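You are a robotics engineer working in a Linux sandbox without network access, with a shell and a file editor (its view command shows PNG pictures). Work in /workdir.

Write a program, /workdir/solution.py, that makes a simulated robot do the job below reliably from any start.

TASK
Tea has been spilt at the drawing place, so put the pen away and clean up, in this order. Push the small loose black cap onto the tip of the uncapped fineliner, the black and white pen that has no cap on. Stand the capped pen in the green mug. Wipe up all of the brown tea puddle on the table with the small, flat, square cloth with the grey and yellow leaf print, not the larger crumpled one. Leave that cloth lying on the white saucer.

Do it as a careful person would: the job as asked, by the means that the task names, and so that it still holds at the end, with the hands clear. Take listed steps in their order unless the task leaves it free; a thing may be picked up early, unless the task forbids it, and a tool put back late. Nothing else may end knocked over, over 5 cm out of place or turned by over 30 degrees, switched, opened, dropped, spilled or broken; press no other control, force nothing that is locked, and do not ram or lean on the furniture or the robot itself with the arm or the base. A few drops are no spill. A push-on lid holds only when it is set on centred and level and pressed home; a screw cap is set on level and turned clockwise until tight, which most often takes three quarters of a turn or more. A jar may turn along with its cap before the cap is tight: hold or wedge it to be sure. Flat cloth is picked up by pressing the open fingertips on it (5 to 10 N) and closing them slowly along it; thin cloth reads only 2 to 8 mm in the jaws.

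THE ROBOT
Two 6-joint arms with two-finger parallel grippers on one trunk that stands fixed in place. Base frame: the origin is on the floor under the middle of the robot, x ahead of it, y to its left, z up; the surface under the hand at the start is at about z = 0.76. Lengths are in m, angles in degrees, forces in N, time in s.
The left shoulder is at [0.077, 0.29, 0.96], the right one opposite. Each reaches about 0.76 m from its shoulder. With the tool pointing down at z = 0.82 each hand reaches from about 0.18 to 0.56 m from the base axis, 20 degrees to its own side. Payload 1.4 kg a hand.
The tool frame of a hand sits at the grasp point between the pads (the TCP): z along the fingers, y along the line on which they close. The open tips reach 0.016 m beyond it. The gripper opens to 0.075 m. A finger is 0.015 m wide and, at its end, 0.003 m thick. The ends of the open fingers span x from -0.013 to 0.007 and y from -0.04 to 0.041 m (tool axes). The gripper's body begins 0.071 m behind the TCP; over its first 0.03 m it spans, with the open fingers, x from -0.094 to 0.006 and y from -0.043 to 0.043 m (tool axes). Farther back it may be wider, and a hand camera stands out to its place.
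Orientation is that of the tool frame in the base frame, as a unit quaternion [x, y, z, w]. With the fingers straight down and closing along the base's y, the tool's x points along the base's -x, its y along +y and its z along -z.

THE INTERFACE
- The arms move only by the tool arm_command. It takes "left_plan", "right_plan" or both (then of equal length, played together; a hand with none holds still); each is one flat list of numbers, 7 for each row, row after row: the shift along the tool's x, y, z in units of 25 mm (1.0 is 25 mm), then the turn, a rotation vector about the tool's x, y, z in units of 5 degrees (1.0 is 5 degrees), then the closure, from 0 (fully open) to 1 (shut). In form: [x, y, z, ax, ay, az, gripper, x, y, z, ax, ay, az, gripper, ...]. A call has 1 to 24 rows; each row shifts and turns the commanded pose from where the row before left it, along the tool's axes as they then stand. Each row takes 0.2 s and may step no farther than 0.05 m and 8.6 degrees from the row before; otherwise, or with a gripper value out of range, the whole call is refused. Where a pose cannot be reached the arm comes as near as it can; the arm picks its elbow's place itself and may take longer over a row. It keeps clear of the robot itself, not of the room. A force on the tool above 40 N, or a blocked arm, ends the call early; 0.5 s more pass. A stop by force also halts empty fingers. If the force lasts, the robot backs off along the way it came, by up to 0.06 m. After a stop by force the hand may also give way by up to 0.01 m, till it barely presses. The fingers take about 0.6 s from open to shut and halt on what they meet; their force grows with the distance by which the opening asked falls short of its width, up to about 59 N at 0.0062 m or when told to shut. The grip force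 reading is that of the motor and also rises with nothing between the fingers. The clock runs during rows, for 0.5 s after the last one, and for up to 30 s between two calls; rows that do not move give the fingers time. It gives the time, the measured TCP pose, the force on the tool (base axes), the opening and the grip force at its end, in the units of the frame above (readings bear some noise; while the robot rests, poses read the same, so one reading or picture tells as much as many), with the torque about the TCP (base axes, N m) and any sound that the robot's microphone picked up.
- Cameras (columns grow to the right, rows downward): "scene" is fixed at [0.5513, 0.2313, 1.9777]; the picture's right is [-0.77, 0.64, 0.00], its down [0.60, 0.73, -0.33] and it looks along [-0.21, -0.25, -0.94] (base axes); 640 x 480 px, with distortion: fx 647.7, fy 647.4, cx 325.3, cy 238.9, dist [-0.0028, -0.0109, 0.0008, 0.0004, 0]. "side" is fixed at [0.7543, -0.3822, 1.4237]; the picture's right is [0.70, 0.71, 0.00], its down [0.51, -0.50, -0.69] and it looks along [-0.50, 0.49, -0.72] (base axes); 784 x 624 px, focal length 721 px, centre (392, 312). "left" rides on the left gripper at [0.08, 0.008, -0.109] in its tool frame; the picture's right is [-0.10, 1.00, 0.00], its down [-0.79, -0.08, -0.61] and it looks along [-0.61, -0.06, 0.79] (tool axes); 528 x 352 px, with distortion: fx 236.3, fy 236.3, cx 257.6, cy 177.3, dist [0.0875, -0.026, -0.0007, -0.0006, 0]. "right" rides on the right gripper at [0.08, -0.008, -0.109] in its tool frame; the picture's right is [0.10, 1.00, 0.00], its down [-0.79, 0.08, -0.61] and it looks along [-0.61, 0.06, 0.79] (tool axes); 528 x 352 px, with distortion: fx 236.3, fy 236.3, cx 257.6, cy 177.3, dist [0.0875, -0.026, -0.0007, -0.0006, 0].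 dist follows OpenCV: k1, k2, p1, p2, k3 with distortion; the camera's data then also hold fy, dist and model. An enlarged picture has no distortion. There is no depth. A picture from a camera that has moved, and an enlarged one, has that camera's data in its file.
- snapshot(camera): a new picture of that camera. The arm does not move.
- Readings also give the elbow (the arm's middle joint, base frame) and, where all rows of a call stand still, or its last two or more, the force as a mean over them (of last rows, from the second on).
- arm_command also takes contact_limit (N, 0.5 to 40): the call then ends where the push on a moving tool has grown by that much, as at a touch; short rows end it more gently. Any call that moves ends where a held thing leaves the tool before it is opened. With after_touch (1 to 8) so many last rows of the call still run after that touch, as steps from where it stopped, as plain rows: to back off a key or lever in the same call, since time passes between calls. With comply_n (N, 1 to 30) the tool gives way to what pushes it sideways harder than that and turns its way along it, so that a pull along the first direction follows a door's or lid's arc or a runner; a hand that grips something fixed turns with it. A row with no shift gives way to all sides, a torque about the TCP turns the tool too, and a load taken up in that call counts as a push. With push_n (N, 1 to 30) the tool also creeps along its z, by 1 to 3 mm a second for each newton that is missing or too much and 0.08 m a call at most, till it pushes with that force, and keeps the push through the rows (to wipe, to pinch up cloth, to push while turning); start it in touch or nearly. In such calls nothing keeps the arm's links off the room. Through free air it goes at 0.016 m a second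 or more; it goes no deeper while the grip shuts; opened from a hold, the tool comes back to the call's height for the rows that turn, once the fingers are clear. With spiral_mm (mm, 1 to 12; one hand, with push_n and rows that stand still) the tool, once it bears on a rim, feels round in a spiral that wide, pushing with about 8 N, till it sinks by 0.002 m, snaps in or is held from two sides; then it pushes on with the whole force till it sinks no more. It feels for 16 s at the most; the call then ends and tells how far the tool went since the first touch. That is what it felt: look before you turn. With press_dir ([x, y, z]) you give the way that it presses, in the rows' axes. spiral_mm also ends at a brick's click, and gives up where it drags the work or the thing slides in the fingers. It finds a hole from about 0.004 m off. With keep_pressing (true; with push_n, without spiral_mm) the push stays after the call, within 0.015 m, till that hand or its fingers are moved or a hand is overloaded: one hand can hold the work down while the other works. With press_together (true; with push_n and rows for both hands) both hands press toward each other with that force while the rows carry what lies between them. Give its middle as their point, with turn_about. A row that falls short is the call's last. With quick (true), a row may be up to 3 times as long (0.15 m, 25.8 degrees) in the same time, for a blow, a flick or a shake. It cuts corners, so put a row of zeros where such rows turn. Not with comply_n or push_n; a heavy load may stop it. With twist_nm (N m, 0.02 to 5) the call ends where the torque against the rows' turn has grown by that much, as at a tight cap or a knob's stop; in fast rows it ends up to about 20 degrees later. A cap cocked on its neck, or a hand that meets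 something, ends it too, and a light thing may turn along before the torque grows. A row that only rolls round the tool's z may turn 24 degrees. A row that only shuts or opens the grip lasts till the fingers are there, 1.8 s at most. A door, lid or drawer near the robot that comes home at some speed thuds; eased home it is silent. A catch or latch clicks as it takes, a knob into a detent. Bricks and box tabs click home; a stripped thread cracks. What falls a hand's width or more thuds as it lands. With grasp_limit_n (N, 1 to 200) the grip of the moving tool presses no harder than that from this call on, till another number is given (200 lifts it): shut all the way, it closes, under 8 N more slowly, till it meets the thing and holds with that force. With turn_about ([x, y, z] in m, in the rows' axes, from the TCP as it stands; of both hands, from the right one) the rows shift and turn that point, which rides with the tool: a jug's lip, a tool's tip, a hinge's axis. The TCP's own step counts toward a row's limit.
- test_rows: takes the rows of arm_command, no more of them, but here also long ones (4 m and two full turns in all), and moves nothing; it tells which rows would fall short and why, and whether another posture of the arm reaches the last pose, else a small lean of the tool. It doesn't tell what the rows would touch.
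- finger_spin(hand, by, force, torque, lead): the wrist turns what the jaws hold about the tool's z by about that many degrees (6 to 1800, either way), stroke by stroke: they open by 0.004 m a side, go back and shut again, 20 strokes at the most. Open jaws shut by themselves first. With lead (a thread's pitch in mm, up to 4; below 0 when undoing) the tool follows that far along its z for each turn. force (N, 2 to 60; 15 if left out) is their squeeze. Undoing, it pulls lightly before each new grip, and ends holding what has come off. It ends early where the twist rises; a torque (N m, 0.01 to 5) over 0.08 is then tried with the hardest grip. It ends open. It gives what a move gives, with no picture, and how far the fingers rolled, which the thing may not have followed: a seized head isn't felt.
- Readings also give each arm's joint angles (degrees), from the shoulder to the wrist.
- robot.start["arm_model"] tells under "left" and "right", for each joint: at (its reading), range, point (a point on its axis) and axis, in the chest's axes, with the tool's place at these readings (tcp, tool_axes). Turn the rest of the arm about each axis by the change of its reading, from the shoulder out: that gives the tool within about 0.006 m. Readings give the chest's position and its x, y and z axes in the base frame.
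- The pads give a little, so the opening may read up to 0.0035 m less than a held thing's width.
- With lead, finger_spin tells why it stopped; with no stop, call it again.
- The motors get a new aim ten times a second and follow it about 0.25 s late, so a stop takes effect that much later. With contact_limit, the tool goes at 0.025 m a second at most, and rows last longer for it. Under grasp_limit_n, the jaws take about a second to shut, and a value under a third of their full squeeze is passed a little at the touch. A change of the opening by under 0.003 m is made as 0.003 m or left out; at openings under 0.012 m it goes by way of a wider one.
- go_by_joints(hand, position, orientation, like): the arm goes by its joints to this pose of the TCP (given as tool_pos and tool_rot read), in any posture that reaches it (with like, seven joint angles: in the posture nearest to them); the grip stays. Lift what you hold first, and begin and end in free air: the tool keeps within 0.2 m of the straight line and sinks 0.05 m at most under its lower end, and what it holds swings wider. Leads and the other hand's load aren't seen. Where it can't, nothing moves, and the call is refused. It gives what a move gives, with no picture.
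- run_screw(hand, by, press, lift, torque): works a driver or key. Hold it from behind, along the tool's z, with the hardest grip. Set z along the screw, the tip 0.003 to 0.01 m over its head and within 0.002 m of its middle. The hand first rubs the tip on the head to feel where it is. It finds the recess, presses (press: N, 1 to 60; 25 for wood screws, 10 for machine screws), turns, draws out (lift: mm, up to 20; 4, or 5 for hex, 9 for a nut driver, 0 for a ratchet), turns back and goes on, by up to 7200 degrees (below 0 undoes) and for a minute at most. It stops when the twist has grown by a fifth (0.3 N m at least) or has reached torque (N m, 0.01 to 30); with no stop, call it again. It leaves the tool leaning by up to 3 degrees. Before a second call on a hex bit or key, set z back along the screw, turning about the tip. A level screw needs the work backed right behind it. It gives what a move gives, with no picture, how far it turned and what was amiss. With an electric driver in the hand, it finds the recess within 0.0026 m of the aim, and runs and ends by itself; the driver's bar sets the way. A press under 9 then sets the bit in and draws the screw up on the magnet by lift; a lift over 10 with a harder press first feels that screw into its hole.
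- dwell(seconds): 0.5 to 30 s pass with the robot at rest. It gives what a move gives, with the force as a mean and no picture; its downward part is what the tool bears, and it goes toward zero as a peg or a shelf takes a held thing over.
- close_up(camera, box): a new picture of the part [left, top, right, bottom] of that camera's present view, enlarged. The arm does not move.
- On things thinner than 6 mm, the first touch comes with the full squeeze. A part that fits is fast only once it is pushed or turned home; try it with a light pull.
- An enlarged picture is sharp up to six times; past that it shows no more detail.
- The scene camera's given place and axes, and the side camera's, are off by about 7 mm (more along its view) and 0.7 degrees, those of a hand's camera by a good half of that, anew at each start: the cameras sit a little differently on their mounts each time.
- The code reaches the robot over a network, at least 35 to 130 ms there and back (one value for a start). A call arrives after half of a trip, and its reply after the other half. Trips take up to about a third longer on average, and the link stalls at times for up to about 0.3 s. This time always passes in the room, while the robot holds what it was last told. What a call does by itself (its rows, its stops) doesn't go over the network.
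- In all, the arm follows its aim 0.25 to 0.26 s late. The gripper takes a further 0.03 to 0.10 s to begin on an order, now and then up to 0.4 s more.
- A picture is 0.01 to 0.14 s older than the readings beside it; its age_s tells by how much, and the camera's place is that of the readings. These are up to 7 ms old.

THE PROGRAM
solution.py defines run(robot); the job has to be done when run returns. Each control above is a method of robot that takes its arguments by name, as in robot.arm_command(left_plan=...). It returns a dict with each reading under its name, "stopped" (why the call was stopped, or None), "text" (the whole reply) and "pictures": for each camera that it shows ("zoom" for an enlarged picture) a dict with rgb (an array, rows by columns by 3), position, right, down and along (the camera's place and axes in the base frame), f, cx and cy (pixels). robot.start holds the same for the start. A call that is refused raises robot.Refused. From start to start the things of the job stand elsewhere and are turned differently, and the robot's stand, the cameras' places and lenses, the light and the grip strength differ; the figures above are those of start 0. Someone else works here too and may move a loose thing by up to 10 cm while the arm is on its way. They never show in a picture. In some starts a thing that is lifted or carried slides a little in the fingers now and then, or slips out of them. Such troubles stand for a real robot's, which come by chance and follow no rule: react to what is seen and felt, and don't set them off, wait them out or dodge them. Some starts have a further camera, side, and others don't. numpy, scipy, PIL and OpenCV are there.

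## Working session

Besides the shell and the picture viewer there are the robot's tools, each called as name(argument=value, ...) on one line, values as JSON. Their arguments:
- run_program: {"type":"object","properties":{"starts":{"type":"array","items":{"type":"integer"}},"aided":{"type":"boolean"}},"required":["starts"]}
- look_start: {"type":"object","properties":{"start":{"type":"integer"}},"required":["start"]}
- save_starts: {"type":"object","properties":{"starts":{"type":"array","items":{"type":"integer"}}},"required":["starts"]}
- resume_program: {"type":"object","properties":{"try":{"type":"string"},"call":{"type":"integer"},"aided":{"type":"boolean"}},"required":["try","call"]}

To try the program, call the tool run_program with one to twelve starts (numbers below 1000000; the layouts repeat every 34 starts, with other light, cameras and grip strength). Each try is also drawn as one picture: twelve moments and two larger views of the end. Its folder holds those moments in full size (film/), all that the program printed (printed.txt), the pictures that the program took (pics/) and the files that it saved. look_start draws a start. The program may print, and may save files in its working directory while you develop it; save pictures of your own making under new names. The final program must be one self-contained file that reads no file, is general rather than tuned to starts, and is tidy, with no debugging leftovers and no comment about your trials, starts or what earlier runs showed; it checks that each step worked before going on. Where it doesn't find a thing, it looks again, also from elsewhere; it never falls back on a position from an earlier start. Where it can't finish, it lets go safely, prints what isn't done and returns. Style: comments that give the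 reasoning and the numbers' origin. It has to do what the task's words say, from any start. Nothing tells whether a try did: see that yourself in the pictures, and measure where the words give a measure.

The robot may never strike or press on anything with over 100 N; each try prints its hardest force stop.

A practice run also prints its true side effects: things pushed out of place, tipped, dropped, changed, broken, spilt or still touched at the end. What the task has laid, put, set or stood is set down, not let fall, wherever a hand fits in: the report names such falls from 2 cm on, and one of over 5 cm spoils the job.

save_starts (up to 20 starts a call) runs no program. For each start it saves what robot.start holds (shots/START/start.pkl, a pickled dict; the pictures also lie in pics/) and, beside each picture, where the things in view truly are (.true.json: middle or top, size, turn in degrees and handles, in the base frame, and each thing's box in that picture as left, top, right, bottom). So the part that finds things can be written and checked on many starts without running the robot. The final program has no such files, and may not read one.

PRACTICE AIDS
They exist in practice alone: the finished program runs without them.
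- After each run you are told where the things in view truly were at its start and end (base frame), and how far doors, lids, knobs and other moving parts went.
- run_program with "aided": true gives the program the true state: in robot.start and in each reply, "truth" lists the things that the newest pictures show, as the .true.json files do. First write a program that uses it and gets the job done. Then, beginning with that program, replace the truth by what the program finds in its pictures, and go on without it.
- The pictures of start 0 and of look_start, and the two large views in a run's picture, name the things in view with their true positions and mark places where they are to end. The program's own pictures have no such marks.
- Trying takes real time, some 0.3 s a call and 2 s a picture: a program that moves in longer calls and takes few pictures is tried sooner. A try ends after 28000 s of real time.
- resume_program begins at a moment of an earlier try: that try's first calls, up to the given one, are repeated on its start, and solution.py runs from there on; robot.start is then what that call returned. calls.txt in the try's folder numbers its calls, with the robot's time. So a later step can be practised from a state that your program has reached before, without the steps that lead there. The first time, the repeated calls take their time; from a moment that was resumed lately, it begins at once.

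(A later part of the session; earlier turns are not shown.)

```bash
cd /workdir && cat src/c_rods.py src/d_find.py
```

```text
# ---------------------------------------------------------------------------------- pen and cap

SEEN = 0.25         # an outline with less contrast than this is not there


class Rod:
    """The pen or its cap.  `front` is the pen's tip or the cap's mouth; `axis` points out there."""

    def __init__(self, front, axis, length, radius=ROD_RADIUS):
        self.front, self.axis, self.length, self.radius = np.array(front, float), unit(axis), length, radius

    def at(self, back):
        """The point of the axis so far behind the front."""
        return self.front - np.multiply.outer(back, self.axis)

    @property
    def middle(self):
        return self.at(self.length / 2)

    @property
    def stands(self):
        return abs(self.axis[2]) > 0.9

    def reversed(self):
        return Rod(self.at(self.length), -self.axis, self.length, self.radius)

    def moved(self, pose):
        return Rod(apply(pose, self.front), pose[:3, :3] @ self.axis, self.length, self.radius)


def woodiness(view, point):
    """1 on the wood round the point; 0 on what is far darker or lacks its brown, as the label does."""
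    red, brown = view.rgb[..., 0].astype(np.float32), brownness(view.rgb)
    reach = int(0.007 / view.pixel_size(point)) + 1
    most = cv2.dilate(cv2.blur(brown, (reach, reach)), np.ones((2 * reach + 1,) * 2, np.uint8))
    brown = np.minimum(brown / np.maximum(0.8 * cv2.blur(most, (reach, reach)), 1.5), 1)
    usual = blur_within(red, brown ** 3, reach)
    return np.minimum(brown, ramp(red / (usual + 1), 0.25, 0.9))


class Outline:
    """Where a rod's outline is looked for: along both sides at some places, and round some ends."""

    def __init__(self, places, radii, ends=()):
        self.places, self.radii, self.ends = places, np.broadcast_to(radii, places.shape), ends

    @classmethod
    def of_pen(cls, last, ends=()):
        places = np.append(np.arange(0.009, 0.0149, 0.001), np.arange(0.016, last, 0.0028))
        return cls(places, np.interp(places, *PEN_PROFILE), ends)

    @classmethod
    def of_cap(cls, last, ends):
        places = 0.001 + (last - 0.001) * np.linspace(0, 1, 10) ** 2      # most where the clip has ended
        return cls(places, ROD_RADIUS, ends)

    def parts(self, fronts, axes, camera):
        """For a stack of rods, each part's points as that camera sees them, and the way outward."""
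        fronts, axes = fronts[:, None], axes[:, None]
        rays = unit(fronts - axes * self.places.mean() - camera)
        across = unit(np.cross(axes, rays))
        centres = fronts - axes * self.places[:, None]
        for side in (-1, 1):
            yield centres + side * across * self.radii[:, None], side * across
        bulge = np.cross(across, axes) * np.sign(np.sum(axes * rays, axis=2, keepdims=True))
        angles = np.radians([-50, -25, 0, 25, 50])[:, None]
        for place in self.ends:
            way = 1 if place == 0 else -1
            rim = across * np.sin(angles) - way * bulge * np.cos(angles)
            yield fronts - axes * place + ROD_RADIUS * rim, way * np.cross(rays, across)

    def contrast(self, fronts, axes, view, wood, gap):
        """For each part, how much more like wood it is `gap` outside the outline than inside.
        NaN for a part that lies outside the picture."""
        shares = []
        for points, outward in self.parts(fronts, axes, view.position):
            outer, inner = (cv2.remap(wood, view.project(points + way * gap * outward).astype(np.float32),
                                      None, cv2.INTER_LINEAR, borderValue=np.nan) for way in (1, -1))
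            shares.append(np.ma.masked_invalid(outer - inner).mean(axis=1).filled(np.nan))
        return np.array(shares)

    def fit(self, rod, views, frame, spread):
        """Move the rod so that it lies on its outline in all the views.

        `spread` tells how far it is likely off: shifts along and turns about the axes of `frame`.
        Now and then it is off by far more, so the draws and their penalty have long tails.
        The search draws many rods and narrows round the best, while the pictures are sharpened.
        Gives the rod and its outline's contrast: 0.4 or more if it is there, near 0 if not.
        """
        local, spread = rod.moved(np.linalg.inv(frame)), np.array(spread, float)
        woods = [woodiness(view, rod.middle) for view in views]
        draws = RANDOM.normal(size=(6000, 6)) * RANDOM.choice([1, 2, 4], size=(6000, 6))
        for gap in (0.0025, 0.002, 0.0015, 0.0012, 0.001, 0.0008, 0.0007, 0.0007):
            poses = frame @ pose_of(turn(draws[:, 3:] * spread[3:]), draws[:, :3] * spread[:3])
            fronts, axes = poses[:, :3, :3] @ local.front + poses[:, :3, 3], poses[:, :3, :3] @ local.axis
            smooth = [blur(wood, 0.6 * gap / view.pixel_size(rod.middle)) for view, wood in zip(views, woods)]
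            shares = np.vstack([self.contrast(fronts, axes, view, wood, gap)
                                for view, wood in zip(views, smooth)])
            order = np.argsort(0.008 * np.log1p(draws ** 2).sum(axis=1) - np.nan_to_num(shares, nan=SEEN).mean(axis=0))
            elite = draws[order[:40]]
            pairs = RANDOM.integers(40, size=(3, 1000))
            draws = np.vstack([elite, elite[pairs[0] // 2] + 0.5 * (elite[pairs[1]] - elite[pairs[2]])])
        best = order[:1]
        shares = np.ravel([self.contrast(fronts[best], axes[best], view, wood, 0.003)     # clears the clip
                           for view, wood in zip(views, smooth)])
        DEBUG['fit'] = shares
        shares = shares[np.isfinite(shares)]
        contrast = (shares.min() + shares.mean()) / 2 if len(shares) >= 2 else 0.0
        return Rod(fronts[best[0]], axes[best[0]], rod.length), contrast

    def fit_on_table(self, rod, views, slack):
        turning = 0.0 if rod.stands else 2 * slack / rod.length
        return self.fit(rod, views, pose_of(np.eye(3), rod.middle), [slack, slack, 0, 0, 0, turning])


WHOLE_PEN = Outline.of_pen(PEN_LENGTH - 0.002, [PEN_LENGTH])
WHOLE_CAP = Outline.of_cap(CAP_LENGTH - 0.0015, [0, CAP_LENGTH])
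CAPPED_PEN = Outline(np.linspace(0.002, CAPPED_LENGTH - 0.002, 40), ROD_RADIUS, [0, CAPPED_LENGTH])
PEN_FRONT = Outline.of_pen(0.055)       # what stands out of the fingers
CAP_FRONT = Outline.of_cap(0.010, [0])


def tip_first(pen, view):
    """A lying pen, turned so that its front is the end that tapers."""
    along, across = np.arange(-0.015, pen.length + 0.015, 0.001), np.linspace(-0.006, 0.006, 25)
    pixels = view.project(pen.at(along)[:, None] + np.outer(across, np.cross(pen.axis, UP)))
    width = 1 - cv2.remap(woodiness(view, pen.middle), pixels.astype(np.float32), None, cv2.INTER_LINEAR).mean(axis=1)
    share = ramp(width / np.median(width), 0.2, 0.95)
    tapering = share * (1 - share)
    return pen if tapering[:45].sum() > tapering[-45:].sum() else pen.reversed()


def mouth_first(cap, view):
    """A lying cap, turned so that its front is the mouth: the clip stops 7 mm short of that end."""
    along, across = np.linspace(0, CAP_LENGTH, 39), np.r_[-16:-8, 9:17] * 0.0005
    colours, _ = view.sample(cap.at(along)[:, None] + np.outer(across, np.cross(cap.axis, UP)))
    beside = np.log(colours + 8)
    front, middle, back = (beside[part].mean(axis=0) for part in (slice(3, 7), slice(12, 27), slice(32, 36)))
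    return cap if np.linalg.norm(front - middle) > np.linalg.norm(back - middle) else cap.reversed()


# ---------------------------------------------------------------------------------- finding things

def stripe(heading, half_length, half_width, step):
    """A square stencil that is 1 on a stripe along `heading` through its middle."""
    x, y = np.mgrid[-54:55, -54:55] * step
    along = np.abs(x * np.cos(heading) + y * np.sin(heading))
    across = np.abs(y * np.cos(heading) - x * np.sin(heading))
    return ramp(np.minimum(half_length - along, half_width - across), -step / 2, step / 2)


def cover(feature, stencil):
    """The mean of a feature under the stencil, for each place of the stencil."""
    return cv2.filter2D(feature, -1, stencil / stencil.sum(), borderType=cv2.BORDER_CONSTANT)


def best_place(score):
    place = np.unravel_index(np.argmax(score), score.shape)
    return float(score[place]), place


def find_long_rod(view, outline, length):
    """A pen lying on the table: a dull stripe with wood on both sides.  Its label may face down."""
    plan = Plan(view, WORK_AREA, ROD_RADIUS, 0.0015)
    dull = plan.dullness()
    wood = (1 - dull) * plan.seen
    best = (0.0, None, None)
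    for heading in np.radians(np.arange(0, 180, 4)):
        def part(half_length, half_width):
            return stripe(heading, half_length, half_width, plan.step)
        flanks = part(length / 2 + 0.01, 0.013) - part(length / 2 + 0.003, 0.007)
        score, place = best_place(cover(dull, part(length / 2 - 0.006, 0.003)) * cover(wood, flanks) ** 2)
        if score > best[0]:
            best = (score, place, heading)
    score, place, heading = best
    DEBUG['pen'] = score
    if score < 0.65:                    # a pen scores over 0.8; handles and the cloth's hem up to 0.55
        return None
    rod = Rod(on_table(plan.xy(*place), ROD_RADIUS) + level(heading) * length / 2, level(heading), length)
    rod, contrast = outline.fit_on_table(tip_first(rod, view), [view], 0.002)
    DEBUG['ways'] = round(float(contrast), 2)
    return rod if contrast > SEEN else None


def find_pen(view):
    return find_long_rod(view, WHOLE_PEN, PEN_LENGTH)


def find_capped_pen(view):
    return find_long_rod(view, CAPPED_PEN, CAPPED_LENGTH)


def find_cap(view):
    """The cap, standing or lying: a dark spot of its outline, with nothing but wood round it."""
    plan = Plan(view, WORK_AREA, ROD_RADIUS)
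    lighter = plan.light - plan.wood_level(plan.light)
    odd = (plan.dullness() > 0.5) | (plan.redness < 0.6 * plan.wood_level(plan.redness)) | (np.abs(lighter) > 0.7)
    odd[[0, 1, -2, -1]] = odd[:, [0, 1, -2, -1]] = True
    other = morph(odd | ~plan.seen, cv2.MORPH_OPEN, 3)      # without the joints between the boards
    edges = cv2.morphologyEx(np.log(plan.rgb[..., 0] + 8), cv2.MORPH_GRADIENT, np.ones((3, 3)))
    best = (0.12, None)                 # its side mirrors the wood, so it may score as little as 0.25
    for spot in blobs(morph(odd & plan.seen, cv2.MORPH_OPEN, 5), 35):
        rows, columns = np.nonzero(spot)
        if len(rows) > 750 or np.percentile(lighter[spot], 20) > 0.2:
            continue
        place = on_table(plan.xy(rows.mean(), columns.mean()), ROD_RADIUS)
        crowd = other[morph(spot, cv2.MORPH_DILATE, 37) & ~morph(spot, cv2.MORPH_DILATE, 13)].sum()
        doubt = 0.4 * crowd / (crowd + 40) + 0.3 * np.linalg.norm(place - MIDDLE)
        if doubt > 0.45 or np.percentile(edges[morph(spot, cv2.MORPH_GRADIENT, 3)], 75) < 0.2:      # a knot is soft
            continue
        spreads, directions = np.linalg.eigh(np.cov(rows, columns))
        long_enough = np.sqrt(12 * spreads[1]) * plan.step > 0.7 * CAP_LENGTH
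        ray, fits = place - view.position, []
        for height, axis in [(CAP_LENGTH / 2, -UP), (ROD_RADIUS, np.append(directions[:, 1], 0.0))][:1 + long_enough]:
            middle = view.position + ray * (TABLE_Z + height - view.position[2]) / ray[2]
            fits.append(WHOLE_CAP.fit_on_table(Rod(middle + axis * CAP_LENGTH / 2, axis, CAP_LENGTH), [view], 0.001))
        # Seen aslant, a standing cap always passes for a lying one, but a lying one seldom for a standing one.
        cap, contrast = max(fits, key=lambda fit: fit[1] + 0.1 * fit[0].stands)
        DEBUG.setdefault('caps', []).append((round(float(contrast - doubt), 2), cap.middle.round(3), cap, DEBUG['fit']))
        if contrast - doubt > best[0]:
            best = (contrast - doubt, cap if cap.stands else mouth_first(cap, view))
    return best[1]


def ring(inner, outer, step):
    reach = int(outer / step) + 2
    radius = np.hypot(*np.mgrid[-reach:reach + 1, -reach:reach + 1]) * step
    return ramp(np.minimum(radius - inner, outer - radius), -step / 2, step / 2)


def greenness(plan):
    """1 on the mug's glaze; leaves and stalks are yellower."""
    return ramp(-plan.redness, 0.15, 0.4) * ramp(plan.yellowness, 0.1, 0.3) * plan.seen


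Mug = collections.namedtuple("Mug", "foot handle")      # the middle of its foot, and its handle's direction


def handle_of(view, foot):
    """Toward the green that shows beside the mug's body; if none does, the handle is behind that."""
    plan = Plan(view, area_round(foot, 0.1), MUG_HEIGHT / 2)
    rays = plan.points - view.position
    heights = np.linspace(-MUG_HEIGHT / 2, MUG_HEIGHT / 2, 9)[:, None, None, None]
    passing = np.linalg.norm((plan.points + rays / rays[..., 2:] * heights - foot)[..., :2], axis=-1).min(axis=0)
    beside = (greenness(plan) > 0.5) & (passing > MUG_RADIUS + 0.004) & (passing < 2.1 * MUG_RADIUS)
    toward = plan.points[beside].mean(axis=0) - foot if beside.sum() > 30 else foot - view.position
    return level(heading_of(toward))


def find_mug(view):
    """At the rim's height the mug's pale inside shows as a disc, with green beside it."""
    plan = Plan(view, WORK_AREA, MUG_HEIGHT)
    green = greenness(plan)
    pale = ramp(np.abs(plan.redness), 0.3, 0.18) * ramp(plan.warmth, 0.6, 0.4) * plan.seen
    pale *= ramp(plan.light - plan.wood_level(plan.light), -0.5, -0.2)
    near_green = ramp(cover(green, ring(MUG_RADIUS - 0.002, MUG_RADIUS + 0.03, plan.step)), 0.005, 0.04)
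    edge = (cover(pale, ring(MUG_RADIUS - 0.008, MUG_RADIUS - 0.003, plan.step))
            - cover(pale, ring(MUG_RADIUS, MUG_RADIUS + 0.005, plan.step)))
    score, place = best_place(edge * near_green * cover(pale, ring(-1, MUG_RADIUS - 0.004, plan.step)))
    DEBUG['mug'] = score
    foot = on_table(plan.xy(*place))
    return Mug(foot, handle_of(view, foot)) if score > 0.3 else None


def pen_in_mug(view, foot):
    """Whether the pale ring of the mug's rim is broken by something black that leans on it."""
    radii = np.arange(MUG_RADIUS - 0.008, MUG_RADIUS, 0.0005)[:, None, None]
    colours, seen = view.sample(circle(foot + MUG_HEIGHT * UP, radii, 240))
    rim = colours.mean(axis=2).max(axis=0)[seen.all(axis=0)]
    DEBUG['in mug'] = round(float(np.sort(rim)[3] / np.median(rim)), 2)
    return len(rim) > 120 and np.sum(rim < 0.55 * np.median(rim)) > 3


def find_saucer(view):
    """The middle of the saucer's foot: a white disc whose edge is round nearly all the way."""
    plan = Plan(view, WORK_AREA, SAUCER_HEIGHT, 0.0015)
    white = plan.whiteness()
    edge = (cover(white, ring(SAUCER_RADIUS - 0.006, SAUCER_RADIUS - 0.001, plan.step))
            - cover(white, ring(SAUCER_RADIUS + 0.001, SAUCER_RADIUS + 0.006, plan.step)))
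    score, place = best_place(edge * cover(white, ring(-1, SAUCER_RADIUS - 0.004, plan.step)))
    DEBUG['saucer'] = score
    return on_table(plan.xy(*place)) if score > 0.55 else None


def find_cloth(view):
    """The table's points under the leaf print: a patch full of grey strokes, with some yellow."""
    plan = Plan(view, WORK_AREA, CLOTH_HEIGHT)
    green = morph(morph(greenness(plan) > 0.5, cv2.MORPH_OPEN, 5), cv2.MORPH_DILATE, 7)
    odd = (plan.redness < 0.5 * plan.wood_level(plan.redness, 0.05)) & plan.seen & ~green
    core = morph(morph(odd, cv2.MORPH_CLOSE, 3), cv2.MORPH_ERODE, 3)
    light = blur(plan.light, 0.6)
    grey = ramp(plan.warmth / plan.wood_level(plan.warmth, 0.05), 0.5, 0.3)
    strokes = ramp(cv2.morphologyEx(light, cv2.MORPH_CLOSE, np.ones((7, 7))) - light, 0.04, 0.2) * grey * core
    busy = blur(strokes, 5)
    yellow = (plan.yellowness - 1.5 * plan.redness > 0.12) & (plan.light > plan.wood_level(plan.light) + 0.2)
    white_around = cover(plan.whiteness(), ring(0.068, 0.085, plan.step))       # as round a picture on paper
    best = (330, None)                  # the print scores 800 even when crumpled
    for patch in blobs(morph(morph(busy > 0.16, cv2.MORPH_CLOSE, 15), cv2.MORPH_OPEN, 17), 700):
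        whole = morph(patch, cv2.MORPH_DILATE, 11) & morph(odd, cv2.MORPH_OPEN, 13)
        beside_mug = green[morph(patch, cv2.MORPH_DILATE, 31)].mean()
        score = strokes[patch].sum() * ramp(yellow[patch].mean(), -0.02, 0.03)
        score *= ramp(beside_mug, 0.15, 0.0) * ramp(np.median(white_around[patch]), 0.45, 0.25)
        DEBUG.setdefault('cloths', []).append((plan.points[patch].mean(0), round(float(score)), int(whole.sum()), round(float(yellow[patch].mean()), 2), round(float(np.median(white_around[patch])), 2)))
        if whole.sum() * plan.step ** 2 < 2.5 * CLOTH_SIDE ** 2 and score > best[0]:
            best = (score, plan.points[whole])
    return best[1]


def wetness(plan):
    """About 1 where tea lies, 0 on dry wood, and NaN on other things; and where that is no glint.

    The wood shows through tea darker, and more olive than in a shadow; or a lamp glints on it.
    """
    def excess(channel):
        return channel - plan.wood_level(channel, 0.06)
    matt = plan.wood & (excess(plan.light) < 0.3) & (excess(plan.redness) > -0.4 * plan.redness)
    white = plan.whiteness() > 0.4
    for patch in blobs(morph(white, cv2.MORPH_CLOSE, 5), 300):      # too large or too coloured for a glint?
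        if patch.sum() > 4500 or np.median(plan.warmth[patch]) > 0.35 * np.median(plan.warmth[matt]):
            white &= ~patch
    tea = np.clip(excess(plan.yellowness - 1.8 * plan.redness - 0.25 * plan.light) / 0.2, -1, 1)
    glint = np.where(morph(white, cv2.MORPH_DILATE, 9) & plan.seen, 1, np.nan)
    return np.where(matt, tea, glint).astype(np.float32), matt


def steepest_edge(image, place):
    """The smooth closed line round a pixel across which the image falls most: that fall, and its inside."""
    angles, radii = np.radians(np.arange(0, 360, 3)), np.arange(12, 64)
    pixels = np.array(place)[:, None, None] + np.array([np.cos(angles), np.sin(angles)])[..., None] * radii
    rays = map_coordinates(image, pixels, order=1)
    falls = rays[:, :-4] - rays[:, 4:]
    bends = 0.02 * np.subtract.outer(radii[2:-2], radii[2:-2]) ** 2
    total, came_from = 0.0 * falls[0], []
    for fall in np.vstack([falls, falls]):      # go round twice and keep the middle, whose ends meet
        came_from.append(np.argmax(total - bends, axis=1))
        total = np.max(total - bends, axis=1) + fall
    edge = [np.argmax(total)]
    for choice in came_from[:0:-1]:
        edge.insert(0, choice[edge[0]])
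    turns = np.arange(len(angles)) + len(angles) // 2
    turns, edge = turns % len(angles), np.array(edge)[turns]
    outline = np.round(pixels[::-1, turns, edge + 2].T).astype(np.int32)
    return np.median(falls[turns, edge]), cv2.fillPoly(np.zeros(image.shape, np.uint8), [outline], 1) > 0


def find_puddle(view):
    """The table's points under the puddle: wet and evenly dark within a disc, and dry wood round that."""
    plan = Plan(view, WORK_AREA)
    tea, matt = wetness(plan)
    known, tea = np.isfinite(tea).astype(np.float32), np.nan_to_num(tea)
    inner, whole, outer = (ring(*radii, plan.step) for radii in ((-1, 0.028), (-1, 0.036), (0.048, 0.062)))
    share, light, square = (cover((matt & (tea > 0.5)) * plan.light ** k, whole) + 1e-6 for k in range(3))
    likely = ramp(square / share - (light / share) ** 2, 0.16 ** 2, 0.11 ** 2) * ramp(share, 0.02, 0.1)
    likely *= ramp(cover(known, whole), 0.85, 0.97) * ramp(cover(matt * known, outer), 0.5, 0.8)
    scores = (cover(tea, inner) - cover(tea, outer)) * likely
    DEBUG['puddles'] = (scores.copy(), plan); DEBUG['cands'] = []
    best = (0.45, None)
    for _ in range(3):          # a shadow may look as wet, but its edge is soft
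        score, place = best_place(scores)
        sharpness, inside = steepest_edge(blur(tea, 0.8), place)
        DEBUG['cands'].append((plan.xy(*place), score, sharpness))
        if score * sharpness > best[0]:
            best = (score * sharpness, plan.points[inside])
        scores[morph(inside, cv2.MORPH_DILATE, 31)] = 0
    return best[1]


def tea_left(before, after, puddle):
    """Where tea lies after wiping: in the puddle where little has changed, and round it in new drops."""
    plans = [Plan(view, area_round(puddle.mean(axis=0), 0.11)) for view in (before, after)]
    was_wet = np.zeros(plans[0].seen.shape, bool)
    was_wet[tuple(np.round(plans[0].index(puddle)).astype(int).T)] = True
    drying = wetness(plans[0])[0] - wetness(plans[1])[0]
    known = np.isfinite(drying)
    drying = blur_within(np.nan_to_num(drying), known, 1.0)
    drying -= np.median(drying[known & ~morph(was_wet, cv2.MORPH_DILATE, 15)])
    full = max(np.percentile(drying[was_wet], 75), 0.5)
    DEBUG['tea'] = (drying * known / 5, was_wet, plans)
    wet = morph(was_wet, cv2.MORPH_ERODE, 5) & (drying < 0.35 * full)
    wet |= morph(was_wet, cv2.MORPH_DILATE, 101) & (drying < -0.3 * full)
    return plans[0].points[morph(wet & known, cv2.MORPH_OPEN, 3)]


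FINDERS = {"pen": find_pen, "cap": find_cap, "capped pen": find_capped_pen, "mug": find_mug,
           "saucer": find_saucer, "cloth": find_cloth, "puddle": find_puddle}
```

```bash
cd /workdir && cat src/f_arms.py src/g_eyes.py
```

```text
# ---------------------------------------------------------------------------------- arms

class Arm:
    """Kinematics of one arm in the frame of its readings; all methods take stacks of postures."""

    JOINTS = [0, 1, 3, 4, 5, 6]         # the third of the seven readings is no joint on this arm
    STIFFNESS = np.array([80, 80, 80, 10, 10, 10])      # N m per radian, from pushes on the table

    def __init__(self, model, chest):
        self.home = np.radians(model["at"])[self.JOINTS]
        self.low, self.high = np.radians(model["range"])[self.JOINTS].T
        self.points = apply(chest, np.array(model["point"])[self.JOINTS])
        self.axes = unit(np.array(model["axis"])[self.JOINTS] @ chest[:3, :3].T)
        tool_axes = Rotation.from_matrix(np.transpose(model["tool_axes"])).as_matrix()
        self.tool = chest @ pose_of(tool_axes, model["tcp"])

    def chain(self, joints):
        """The tool's pose, and a point and the direction of each joint's axis."""
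        moved, points, axes = pose_of(np.eye(3), 0.0), [], []
        for k, (point, axis) in enumerate(zip(self.points, self.axes)):
            rotation = turn(np.multiply.outer(joints[..., k] - self.home[k], axis))
            moved = moved @ pose_of(rotation, point - rotation @ point)
            points.append(moved[..., :3, :3] @ point + moved[..., :3, 3])
            axes.append(moved[..., :3, :3] @ axis)
        return moved @ self.tool, np.stack(points, axis=-2), np.stack(axes, axis=-2)

    def pose(self, joints):
        return self.chain(joints)[0]

    def pose_and_jacobian(self, joints):
        pose, points, axes = self.chain(joints)
        columns = np.concatenate([np.cross(axes, pose[..., None, :3, 3] - points), axes], axis=-1)
        return pose, np.swapaxes(columns, -1, -2)

    def solve(self, target, guess):
        """Joints for the target, and how far they miss it (a radian counts as 0.2 m)."""
        scale = np.array([1, 1, 1, 0.2, 0.2, 0.2])
        joints = np.broadcast_to(guess, target.shape[:-2] + (6,))
        for _ in range(30):
            pose, jacobian = self.pose_and_jacobian(joints)
            error, jacobian = twist(pose, target) * scale, jacobian * scale[:, None]
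            if np.abs(error).max() < 1e-5:
                break
            across = np.swapaxes(jacobian, -1, -2)
            step = (across @ np.linalg.solve(jacobian @ across + 1e-5 * np.eye(6), error[..., None]))[..., 0]
            step *= np.minimum(1, 0.5 / (np.abs(step).max(axis=-1, keepdims=True) + 1e-9))
            joints = np.clip(joints + step, self.low, self.high)
        return joints, np.linalg.norm(error, axis=-1)

    def leeway(self, joints):
        """A mark: 1 with the joints 20 degrees off their ends, and 3 cm short of full stretch."""
        shoulder, elbow, wrist = np.moveaxis(self.chain(joints)[1][..., 1:4, :], -2, 0)
        upper, lower, span = np.linalg.norm([elbow - shoulder, wrist - elbow, wrist - shoulder], axis=-1)
        margin = np.minimum(joints - self.low, self.high - joints).min(axis=-1)
        return np.minimum(margin / np.radians(20), (upper + lower - span) / 0.03)

    def give(self, joints, tool_point, force):
        """How far past a posture the soft joints must be sent to exert a force at that point."""
        pose, jacobian = self.pose_and_jacobian(joints)
        torque = np.cross(pose[..., :3, :3] @ tool_point, force)
        wrench = np.concatenate([np.broadcast_to(force, torque.shape), torque], axis=-1)
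        return np.sum(jacobian * wrench[..., None], axis=-2) / self.STIFFNESS


class Misreading:
    """What lies between an arm's reading and its true pose on the map, learnt from sightings.

    A Gaussian process: the map's own offset and the joints' zero errors stay the same, while the
    joints' sag changes smoothly with the posture, and their play differs from one stop to the next.
    """

    MAP = np.array([0.012, 0.012, 0.004, 0.01, 0.01, 0.012]) ** 2
    ZEROS = np.radians([0.7, 1.5, 1.5, 1.5, 1.0, 1.0]) ** 2
    SAG = np.radians([0.2, 0.6, 0.6, 0.6, 0.4, 0.4]) ** 2
    SAG_SCALE = np.radians([150, 35, 35, 45, 45, 120])
    PLAY = np.array([0.0007] * 3 + [0.003] * 3) ** 2

    def __init__(self, arm):
        self.arm, self.postures, self.errors, self.weights = arm, np.zeros((0, 6)), [], np.zeros(0)

    def covariance(self, first, second):
        def levers(postures):
            pose, jacobian = self.arm.pose_and_jacobian(postures)
            of_map = np.tile(np.eye(6), (len(postures), 1, 1))
            of_map[:, :3, 3:] = np.cross(pose[:, None, :3, 3] - MIDDLE, np.eye(3))
            return np.concatenate([jacobian, of_map], axis=2)
        apart = np.sum(((first[:, None] - second) / self.SAG_SCALE) ** 2, axis=2, keepdims=True)
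        variances = np.concatenate([self.ZEROS + self.SAG * np.exp(-apart / 2),
                                    self.MAP + 0 * apart], axis=2)
        blocks = np.einsum("aik,abk,bjk->aibj", levers(first), variances, levers(second))
        return blocks.reshape(6 * len(first), 6 * len(second))

    def learn(self, joints, true_pose):
        self.postures = np.vstack([self.postures, joints])
        self.errors.append(twist(self.arm.pose(joints), true_pose))
        play = np.tile(self.PLAY, (len(self.errors), 1))
        play[-1] /= 9                   # the newest sighting shows how the play lies now
        covariance = self.covariance(self.postures, self.postures) + np.diag(play.ravel())
        self.weights = np.linalg.solve(covariance, np.ravel(self.errors))

    def at(self, joints):
        return self.covariance(joints[None], self.postures) @ self.weights if self.errors else np.zeros(6)


class Hand:
    """One arm with its gripper and camera.  Poses given to it and by it are true ones, on the map."""

    # Friction holds each joint this far behind its command (measured from small steps).
    DEAD_BAND = np.radians([0.17, 0.62, 0.37, 0.25, 0.22, 0.25])

    def __init__(self, rig, name):
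        start = rig.robot.start
        self.rig, self.name = rig, name
        self.arm = Arm(start["arm_model"][name],
                       pose_of(np.transpose(start["chest axes"]), start["chest position"]))
        self.shoulder = self.arm.points[0]
        self.misreading = Misreading(self.arm)
        self.read(start)
        self.command = self.joints.copy()           # the posture that the rows have asked for
        self.closure = 0.0
        self.holds, self.load = None, None          # the name of what it holds, and that in tool axes
        # The camera in the tool's frame: as it is given, and as it truly sits.
        self.given_mount = np.linalg.inv(self.arm.pose(self.joints)) @ View(start["pictures"][name]).pose
        self.mount = self.given_mount.copy()

    def read(self, reply):
        def value(key):
            return np.array(reply[self.name + "_" + key], float)
        # The tool's place is read more finely than the joints' angles are, so solve for these.
        reading = pose_of(Rotation.from_quat(value("tool_rot")).as_matrix(), value("tool_pos"))
        self.joints = self.arm.solve(reading, np.radians(value("joint angles"))[Arm.JOINTS])[0]
        self.opening = float(value("opening"))

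    @property
    def pose(self):
        return twisted(self.arm.pose(self.joints), self.misreading.at(self.joints))

    @property
    def rod(self):
        """What the hand holds, on the map."""
        return self.load.moved(self.pose)

    def feel(self, rod):
        """Take it that what the hand holds lies there on the map."""
        self.load = rod.moved(np.linalg.inv(self.pose))

    def supposing(self, load):
        """A copy to plan with, which has that load."""
        hand = copy.copy(self)
        hand.load = load
        return hand

    def bearing(self, point):
        return heading_of(point - self.shoulder)

    def joints_for(self, targets):
        """The posture for a pose, or the postures for a stack of poses that lie near each other."""
        joints = self.arm.home
        for _ in range(3):
            error = self.misreading.at(joints.reshape(-1, 6).mean(axis=0))
            joints, miss = self.arm.solve(twisted(targets, -error), joints)
        if miss.max() > 0.005:
            raise Trouble(f"the {self.name} hand cannot reach that far")
        return joints

    def paced(self, postures, step):
        """The way through the postures in rows of at most `step`, short at first and last: less swaying."""
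        way = np.vstack([self.joints, postures])
        poses = self.arm.pose(way)
        change = twist(poses[:-1], poses[1:])
        rows = np.cumsum(np.maximum(np.linalg.norm(change[:, :3], axis=1) / step,
                                    np.linalg.norm(change[:, 3:], axis=1) / min(4 * step, 0.12)) + 1e-6)
        count = np.arange(1 + np.ceil(rows[-1]))
        parts = np.cumsum(np.minimum(np.minimum(count + 0.6, count[::-1] + 0.3), 1))
        return interp1d(np.append(0, rows / rows[-1]), way, axis=0)(parts / parts[-1])

    def led(self, postures):
        """Commands that lead each joint by its friction, so that it follows the postures closely."""
        lead = np.clip(self.command - self.joints, -self.DEAD_BAND, self.DEAD_BAND)
        commands = []
        for before, posture in zip(np.vstack([self.joints, postures]), postures):
            going = np.clip((posture - before) / np.radians(0.15), -1, 1)
            lead = lead + np.abs(going) * (np.sign(going) * self.DEAD_BAND - lead)
            commands.append(posture + lead)
        return np.array(commands)

    def rows(self, commands, closures):
        poses = self.arm.pose(np.vstack([self.command, commands]))
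        steps = np.linalg.inv(poses[:-1]) @ poses[1:]
        return np.column_stack([steps[:, :3, 3] / 0.025, np.degrees(rotvec_of(steps[:, :3, :3])) / 5,
                                closures]).ravel().tolist()

    def follow(self, postures, step=0.035):
        self.rig.play({self: self.led(self.paced(postures, step))})

    def go(self, target, step=0.035, within=None):
        """Move straight to the target; then, if asked, correct the pose to `within` that."""
        goal, start = self.joints_for(target), self.arm.pose(self.joints)
        parts = np.linspace(0, 1, 9)[1:, None]
        by_joints = self.joints + parts * (goal - self.joints)
        straight, miss = self.arm.solve(twisted(start, parts * twist(start, self.arm.pose(goal))), by_joints)
        self.follow(straight if miss.max() < 0.002 else by_joints, step)
        if within:
            self.settle(goal, within)

    def withdraw(self, shift, step=0.015):
        """Move off by this shift; at the end of the arm's reach, toward the shoulder as well."""
        inward = np.multiply.outer(np.linspace(0, -0.08, 17), level(self.bearing(self.pose[:3, 3])))
        start = self.arm.pose(self.joints)
        ways, miss = self.arm.solve(shifted(start, (shift + inward)[:, None] * np.linspace(0, 1, 7)[1:, None]), self.joints)
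        self.follow(ways[np.argmin(np.maximum(miss.max(axis=1), 0.001))], step)

    def settle(self, goal, within):
        """Small steps toward the posture.  Each lands about a millimetre off, so try a few."""
        owed = 0.0
        for _ in range(6):
            change = twist(self.arm.pose(self.joints), self.arm.pose(goal))
            if np.linalg.norm(change * [1, 1, 1, 0.05, 0.05, 0.05]) < within:
                break
            error = np.clip(goal - self.joints, -0.03, 0.03)
            lead = self.DEAD_BAND * np.clip(error / np.radians([0.3, 0.15, 0.3, 0.4, 0.4, 0.4]), -1, 1)
            self.rig.play({self: np.linspace(self.command, goal + lead + owed, 3)[1:]})
            owed = owed + 0.4 * error

    def fingers(self, opening, rows=1, **options):
        """Open or shut the fingers, by even steps over so many rows."""
        self.rig.play({self: np.tile(self.command, (rows, 1))}, 1 - opening / FULL_OPENING, **options)

    def release(self, opening, rows=3):
        self.holds = self.load = None
        self.fingers(opening, rows)


class Rig:
    """Both hands, and the one way by which they are moved."""

    def __init__(self, robot):
        self.robot = robot
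        self.left, self.right = self.hands = Hand(self, "left"), Hand(self, "right")
        self.heard = ""

    def other(self, hand):
        return self.right if hand.name == "left" else self.left

    def play(self, paths, closure=None, **options):
        """Send commanded postures, equally many for each hand.  Trouble if that is cut short."""
        paths = self.fine_enough(paths)
        count = len(next(iter(paths.values())))
        closures = {hand: np.linspace(hand.closure, hand.closure if closure is None else closure, count + 1)[1:]
                    for hand in paths}
        for first in range(0, count, 24):
            part = slice(first, first + 24)
            reply = self.robot.arm_command(**options, **{
                hand.name + "_plan": hand.rows(path[part], closures[hand][part]) for hand, path in paths.items()})
            self.heard += str(reply.get("heard") or "")
            for hand in self.hands:
                hand.read(reply)
            for hand, path in paths.items():        # after a stop the robot has set its own aim
                hand.command = hand.joints.copy() if reply["stopped"] else path[part][-1]
                hand.closure = closures[hand][part][-1]
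            for hand in self.hands if closure is None else paths:       # let a grasp be finished first
                if hand.holds and hand.opening < EMPTY:
                    name, hand.holds, hand.load = hand.holds, None, None
                    raise Trouble(f"the {name} slipped out of the {hand.name} hand")
            if reply["stopped"]:
                raise Trouble(f"a move was stopped: {reply['stopped']}")

    @staticmethod
    def fine_enough(paths):
        """Split rows that would step farther than the 0.05 m and 8.6 degrees allowed."""
        starts = {hand: np.vstack([hand.command, path]) for hand, path in paths.items()}
        parts = 1
        for hand, postures in starts.items():
            poses = hand.arm.pose(postures)
            change = twist(poses[:-1], poses[1:])
            sizes = np.maximum(np.linalg.norm(change[:, :3], axis=1) / 0.046,
                               np.linalg.norm(change[:, 3:], axis=1) / np.radians(8.2))
            parts = np.maximum(parts, np.ceil(sizes).astype(int))
        return {hand: np.vstack([np.linspace(a, b, n + 1)[1:] for a, b, n in zip(p, p[1:], parts)])
                for hand, p in starts.items()}


# ---------------------------------------------------------------------------------- cameras

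def own_gripper(view):
    """The dark grey part of a hand camera's picture that hangs together with its lower edge."""
    smooth = blur(view.rgb.astype(np.float32), 1.5)
    dark = (smooth.max(axis=2) < 85) & (np.ptp(smooth, axis=2) < 22)
    dark[int(0.8 * len(dark)):] = True
    labels = cv2.connectedComponents(morph(dark, cv2.MORPH_OPEN, 3).astype(np.uint8))[1]
    return morph(labels == labels[-1, labels.shape[1] // 2], cv2.MORPH_DILATE, 7)


def camera_shift(view, opening):
    """How far a hand's camera sits from its given place: the shift that lays the fingers' outlines
    on edges of the picture.  The view's pose is that in the tool's frame."""
    parts = (np.arange(9)[:, None, None] + 0.5) / 9
    points, normals = [], []
    for side in (-1, 1):
        corners = (FINGER_OUTLINE + [0.0, opening / 2, 0.0]) * [1, side, 1]
        points.append((corners[:-1] + parts * np.diff(corners, axis=0)).reshape(-1, 3))
        along = unit(np.diff(view.project(corners), axis=0)) * side
        normals.append(np.tile(along[:, ::-1] * [1, -1], (len(parts), 1)))
    points, normals = np.vstack(points), np.vstack(normals)
    red = blur(np.log(view.rgb[..., 0].astype(np.float32) + 15), 0.9)
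    slopes = np.gradient(red)[::-1]
    best = np.zeros(3)
    for step, count in ((0.0012, 10), (0.0004, 3), (0.00013, 3)):
        shifts = best + step * np.array(list(itertools.product(range(-count, count + 1), repeat=3)))
        pixels = np.moveaxis(view.project(points - shifts[:, None]), -1, 0)[::-1]
        slope = np.stack([map_coordinates(s, pixels, order=1) for s in slopes], axis=-1)
        fit = np.sum(slope * normals, axis=-1) / np.sqrt(np.sum(slope ** 2, axis=-1) + 0.15 ** 2)
        best = shifts[np.argmax(fit.mean(axis=1))]
    return best


class Eyes:
    """Takes pictures and gives them with their camera's true pose on the map."""

    def __init__(self, rig):
        self.rig, self.robot = rig, rig.robot
        self.first = {name: View(picture) for name, picture in self.robot.start["pictures"].items()}
        self.map = None
        self.shifts = {hand: [] for hand in rig.hands}
        self.first_postures = {hand: hand.joints for hand in rig.hands}
        for hand in rig.hands:
            self.calibrate(hand, self.first[hand.name])

    def calibrate(self, hand, view):
        view.pose = hand.given_mount
        self.shifts[hand].append(camera_shift(view, hand.opening))
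        hand.mount = shifted(hand.given_mount, np.median(self.shifts[hand], axis=0))
        view.pose = hand.pose @ hand.mount

    def camera(self, name):
        """A camera as it stands now, to work out where things will show in it."""
        view = copy.copy(self.first[name])
        for hand in self.rig.hands:
            if hand.name == name:
                view.pose = hand.pose @ hand.mount
        return view

    def whole(self, name):
        view = View(self.robot.snapshot(camera=name)["pictures"][name])
        view.pose = self.camera(name).pose
        return view

    def enlarged(self, name, middle, times):
        """The part of a camera's picture round the pixel `middle`."""
        camera = self.camera(name)
        half = camera.size / times / 2
        middle = np.clip(middle, half, camera.size - half)
        box = [int(round(edge)) for edge in np.append(middle - half, middle + half)]
        view = View(self.robot.close_up(camera=name, box=box)["pictures"]["zoom"])
        view.pose = camera.pose
        return view

    def close(self, name, point, reach):
        """An enlarged picture that shows what lies within `reach` of the point."""
        camera = self.camera(name)
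        times = np.clip(camera.size[1] * camera.pixel_size(point) / (2 * reach), 1.05, 6)
        return self.enlarged(name, camera.project(point), times)

    def survey(self, area=WORK_AREA, detail=0.0009):
        """One large scene picture of the area, put together from enlarged ones."""
        whole = self.whole("scene")
        corners = [on_table((x, y), z) for x in area[:2] for y in area[2:] for z in (0.0, MUG_HEIGHT)]
        times = np.clip(whole.pixel_size(np.mean(corners, axis=0)) / detail, 1.05, 6)
        pixels = whole.project(corners)
        low, high = np.maximum(pixels.min(axis=0), 0), np.minimum(pixels.max(axis=0), whole.size)
        outline = cv2.convexHull(pixels.astype(np.float32))
        large = copy.copy(whole)
        large.dist, large.focal, large.centre = np.zeros(5), whole.focal * times, (whole.centre - low) * times
        columns, rows = np.meshgrid(*(np.arange(n) for n in ((high - low) * times).astype(int)))
        rays = np.dstack([(np.dstack([columns, rows]) - large.centre) / large.focal, np.ones(rows.shape)])
        points = apply(whole.pose, rays)
        coarse, _ = whole.sample(points)
        large.rgb = coarse.copy()
        tile = whole.size / times
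        counts = np.ceil((high - low) / (tile - 4)).astype(int)
        for place in itertools.product(*map(range, counts)):
            middle = low + (np.array(place) + 0.5) * (high - low) / counts
            if cv2.pointPolygonTest(outline, tuple(middle), True) > -0.2 * tile[1]:
                fine, seen = self.enlarged("scene", middle, times).sample(points)
                gain = np.median((coarse[seen] + 1) / (fine[seen] + 1), axis=0)     # exposure varies
                large.rgb[seen] = np.maximum(fine * gain, coarse * (fine > 250))[seen]     # keep whites white
        return large

    def draw_map(self, view):
        self.map = TableMap(view)
        for hand, joints in self.first_postures.items():
            self.learn(hand, joints, copy.copy(self.first[hand.name]))

    def learn(self, hand, joints, view):
        """From its camera's view in that posture, the hand learns where it truly was."""
        view.hidden = own_gripper(view)
        view.located = self.map.locate(view)
        DEBUG['located'](hand, view)
        if view.located:
            hand.misreading.learn(joints, view.pose @ np.linalg.inv(hand.mount))

    def look(self, hand):
        view = self.whole(hand.name)
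        if hand.opening > 0.07 and len(self.shifts[hand]) < 3:
            self.calibrate(hand, view)
        self.learn(hand, hand.joints, view)
        return view
```

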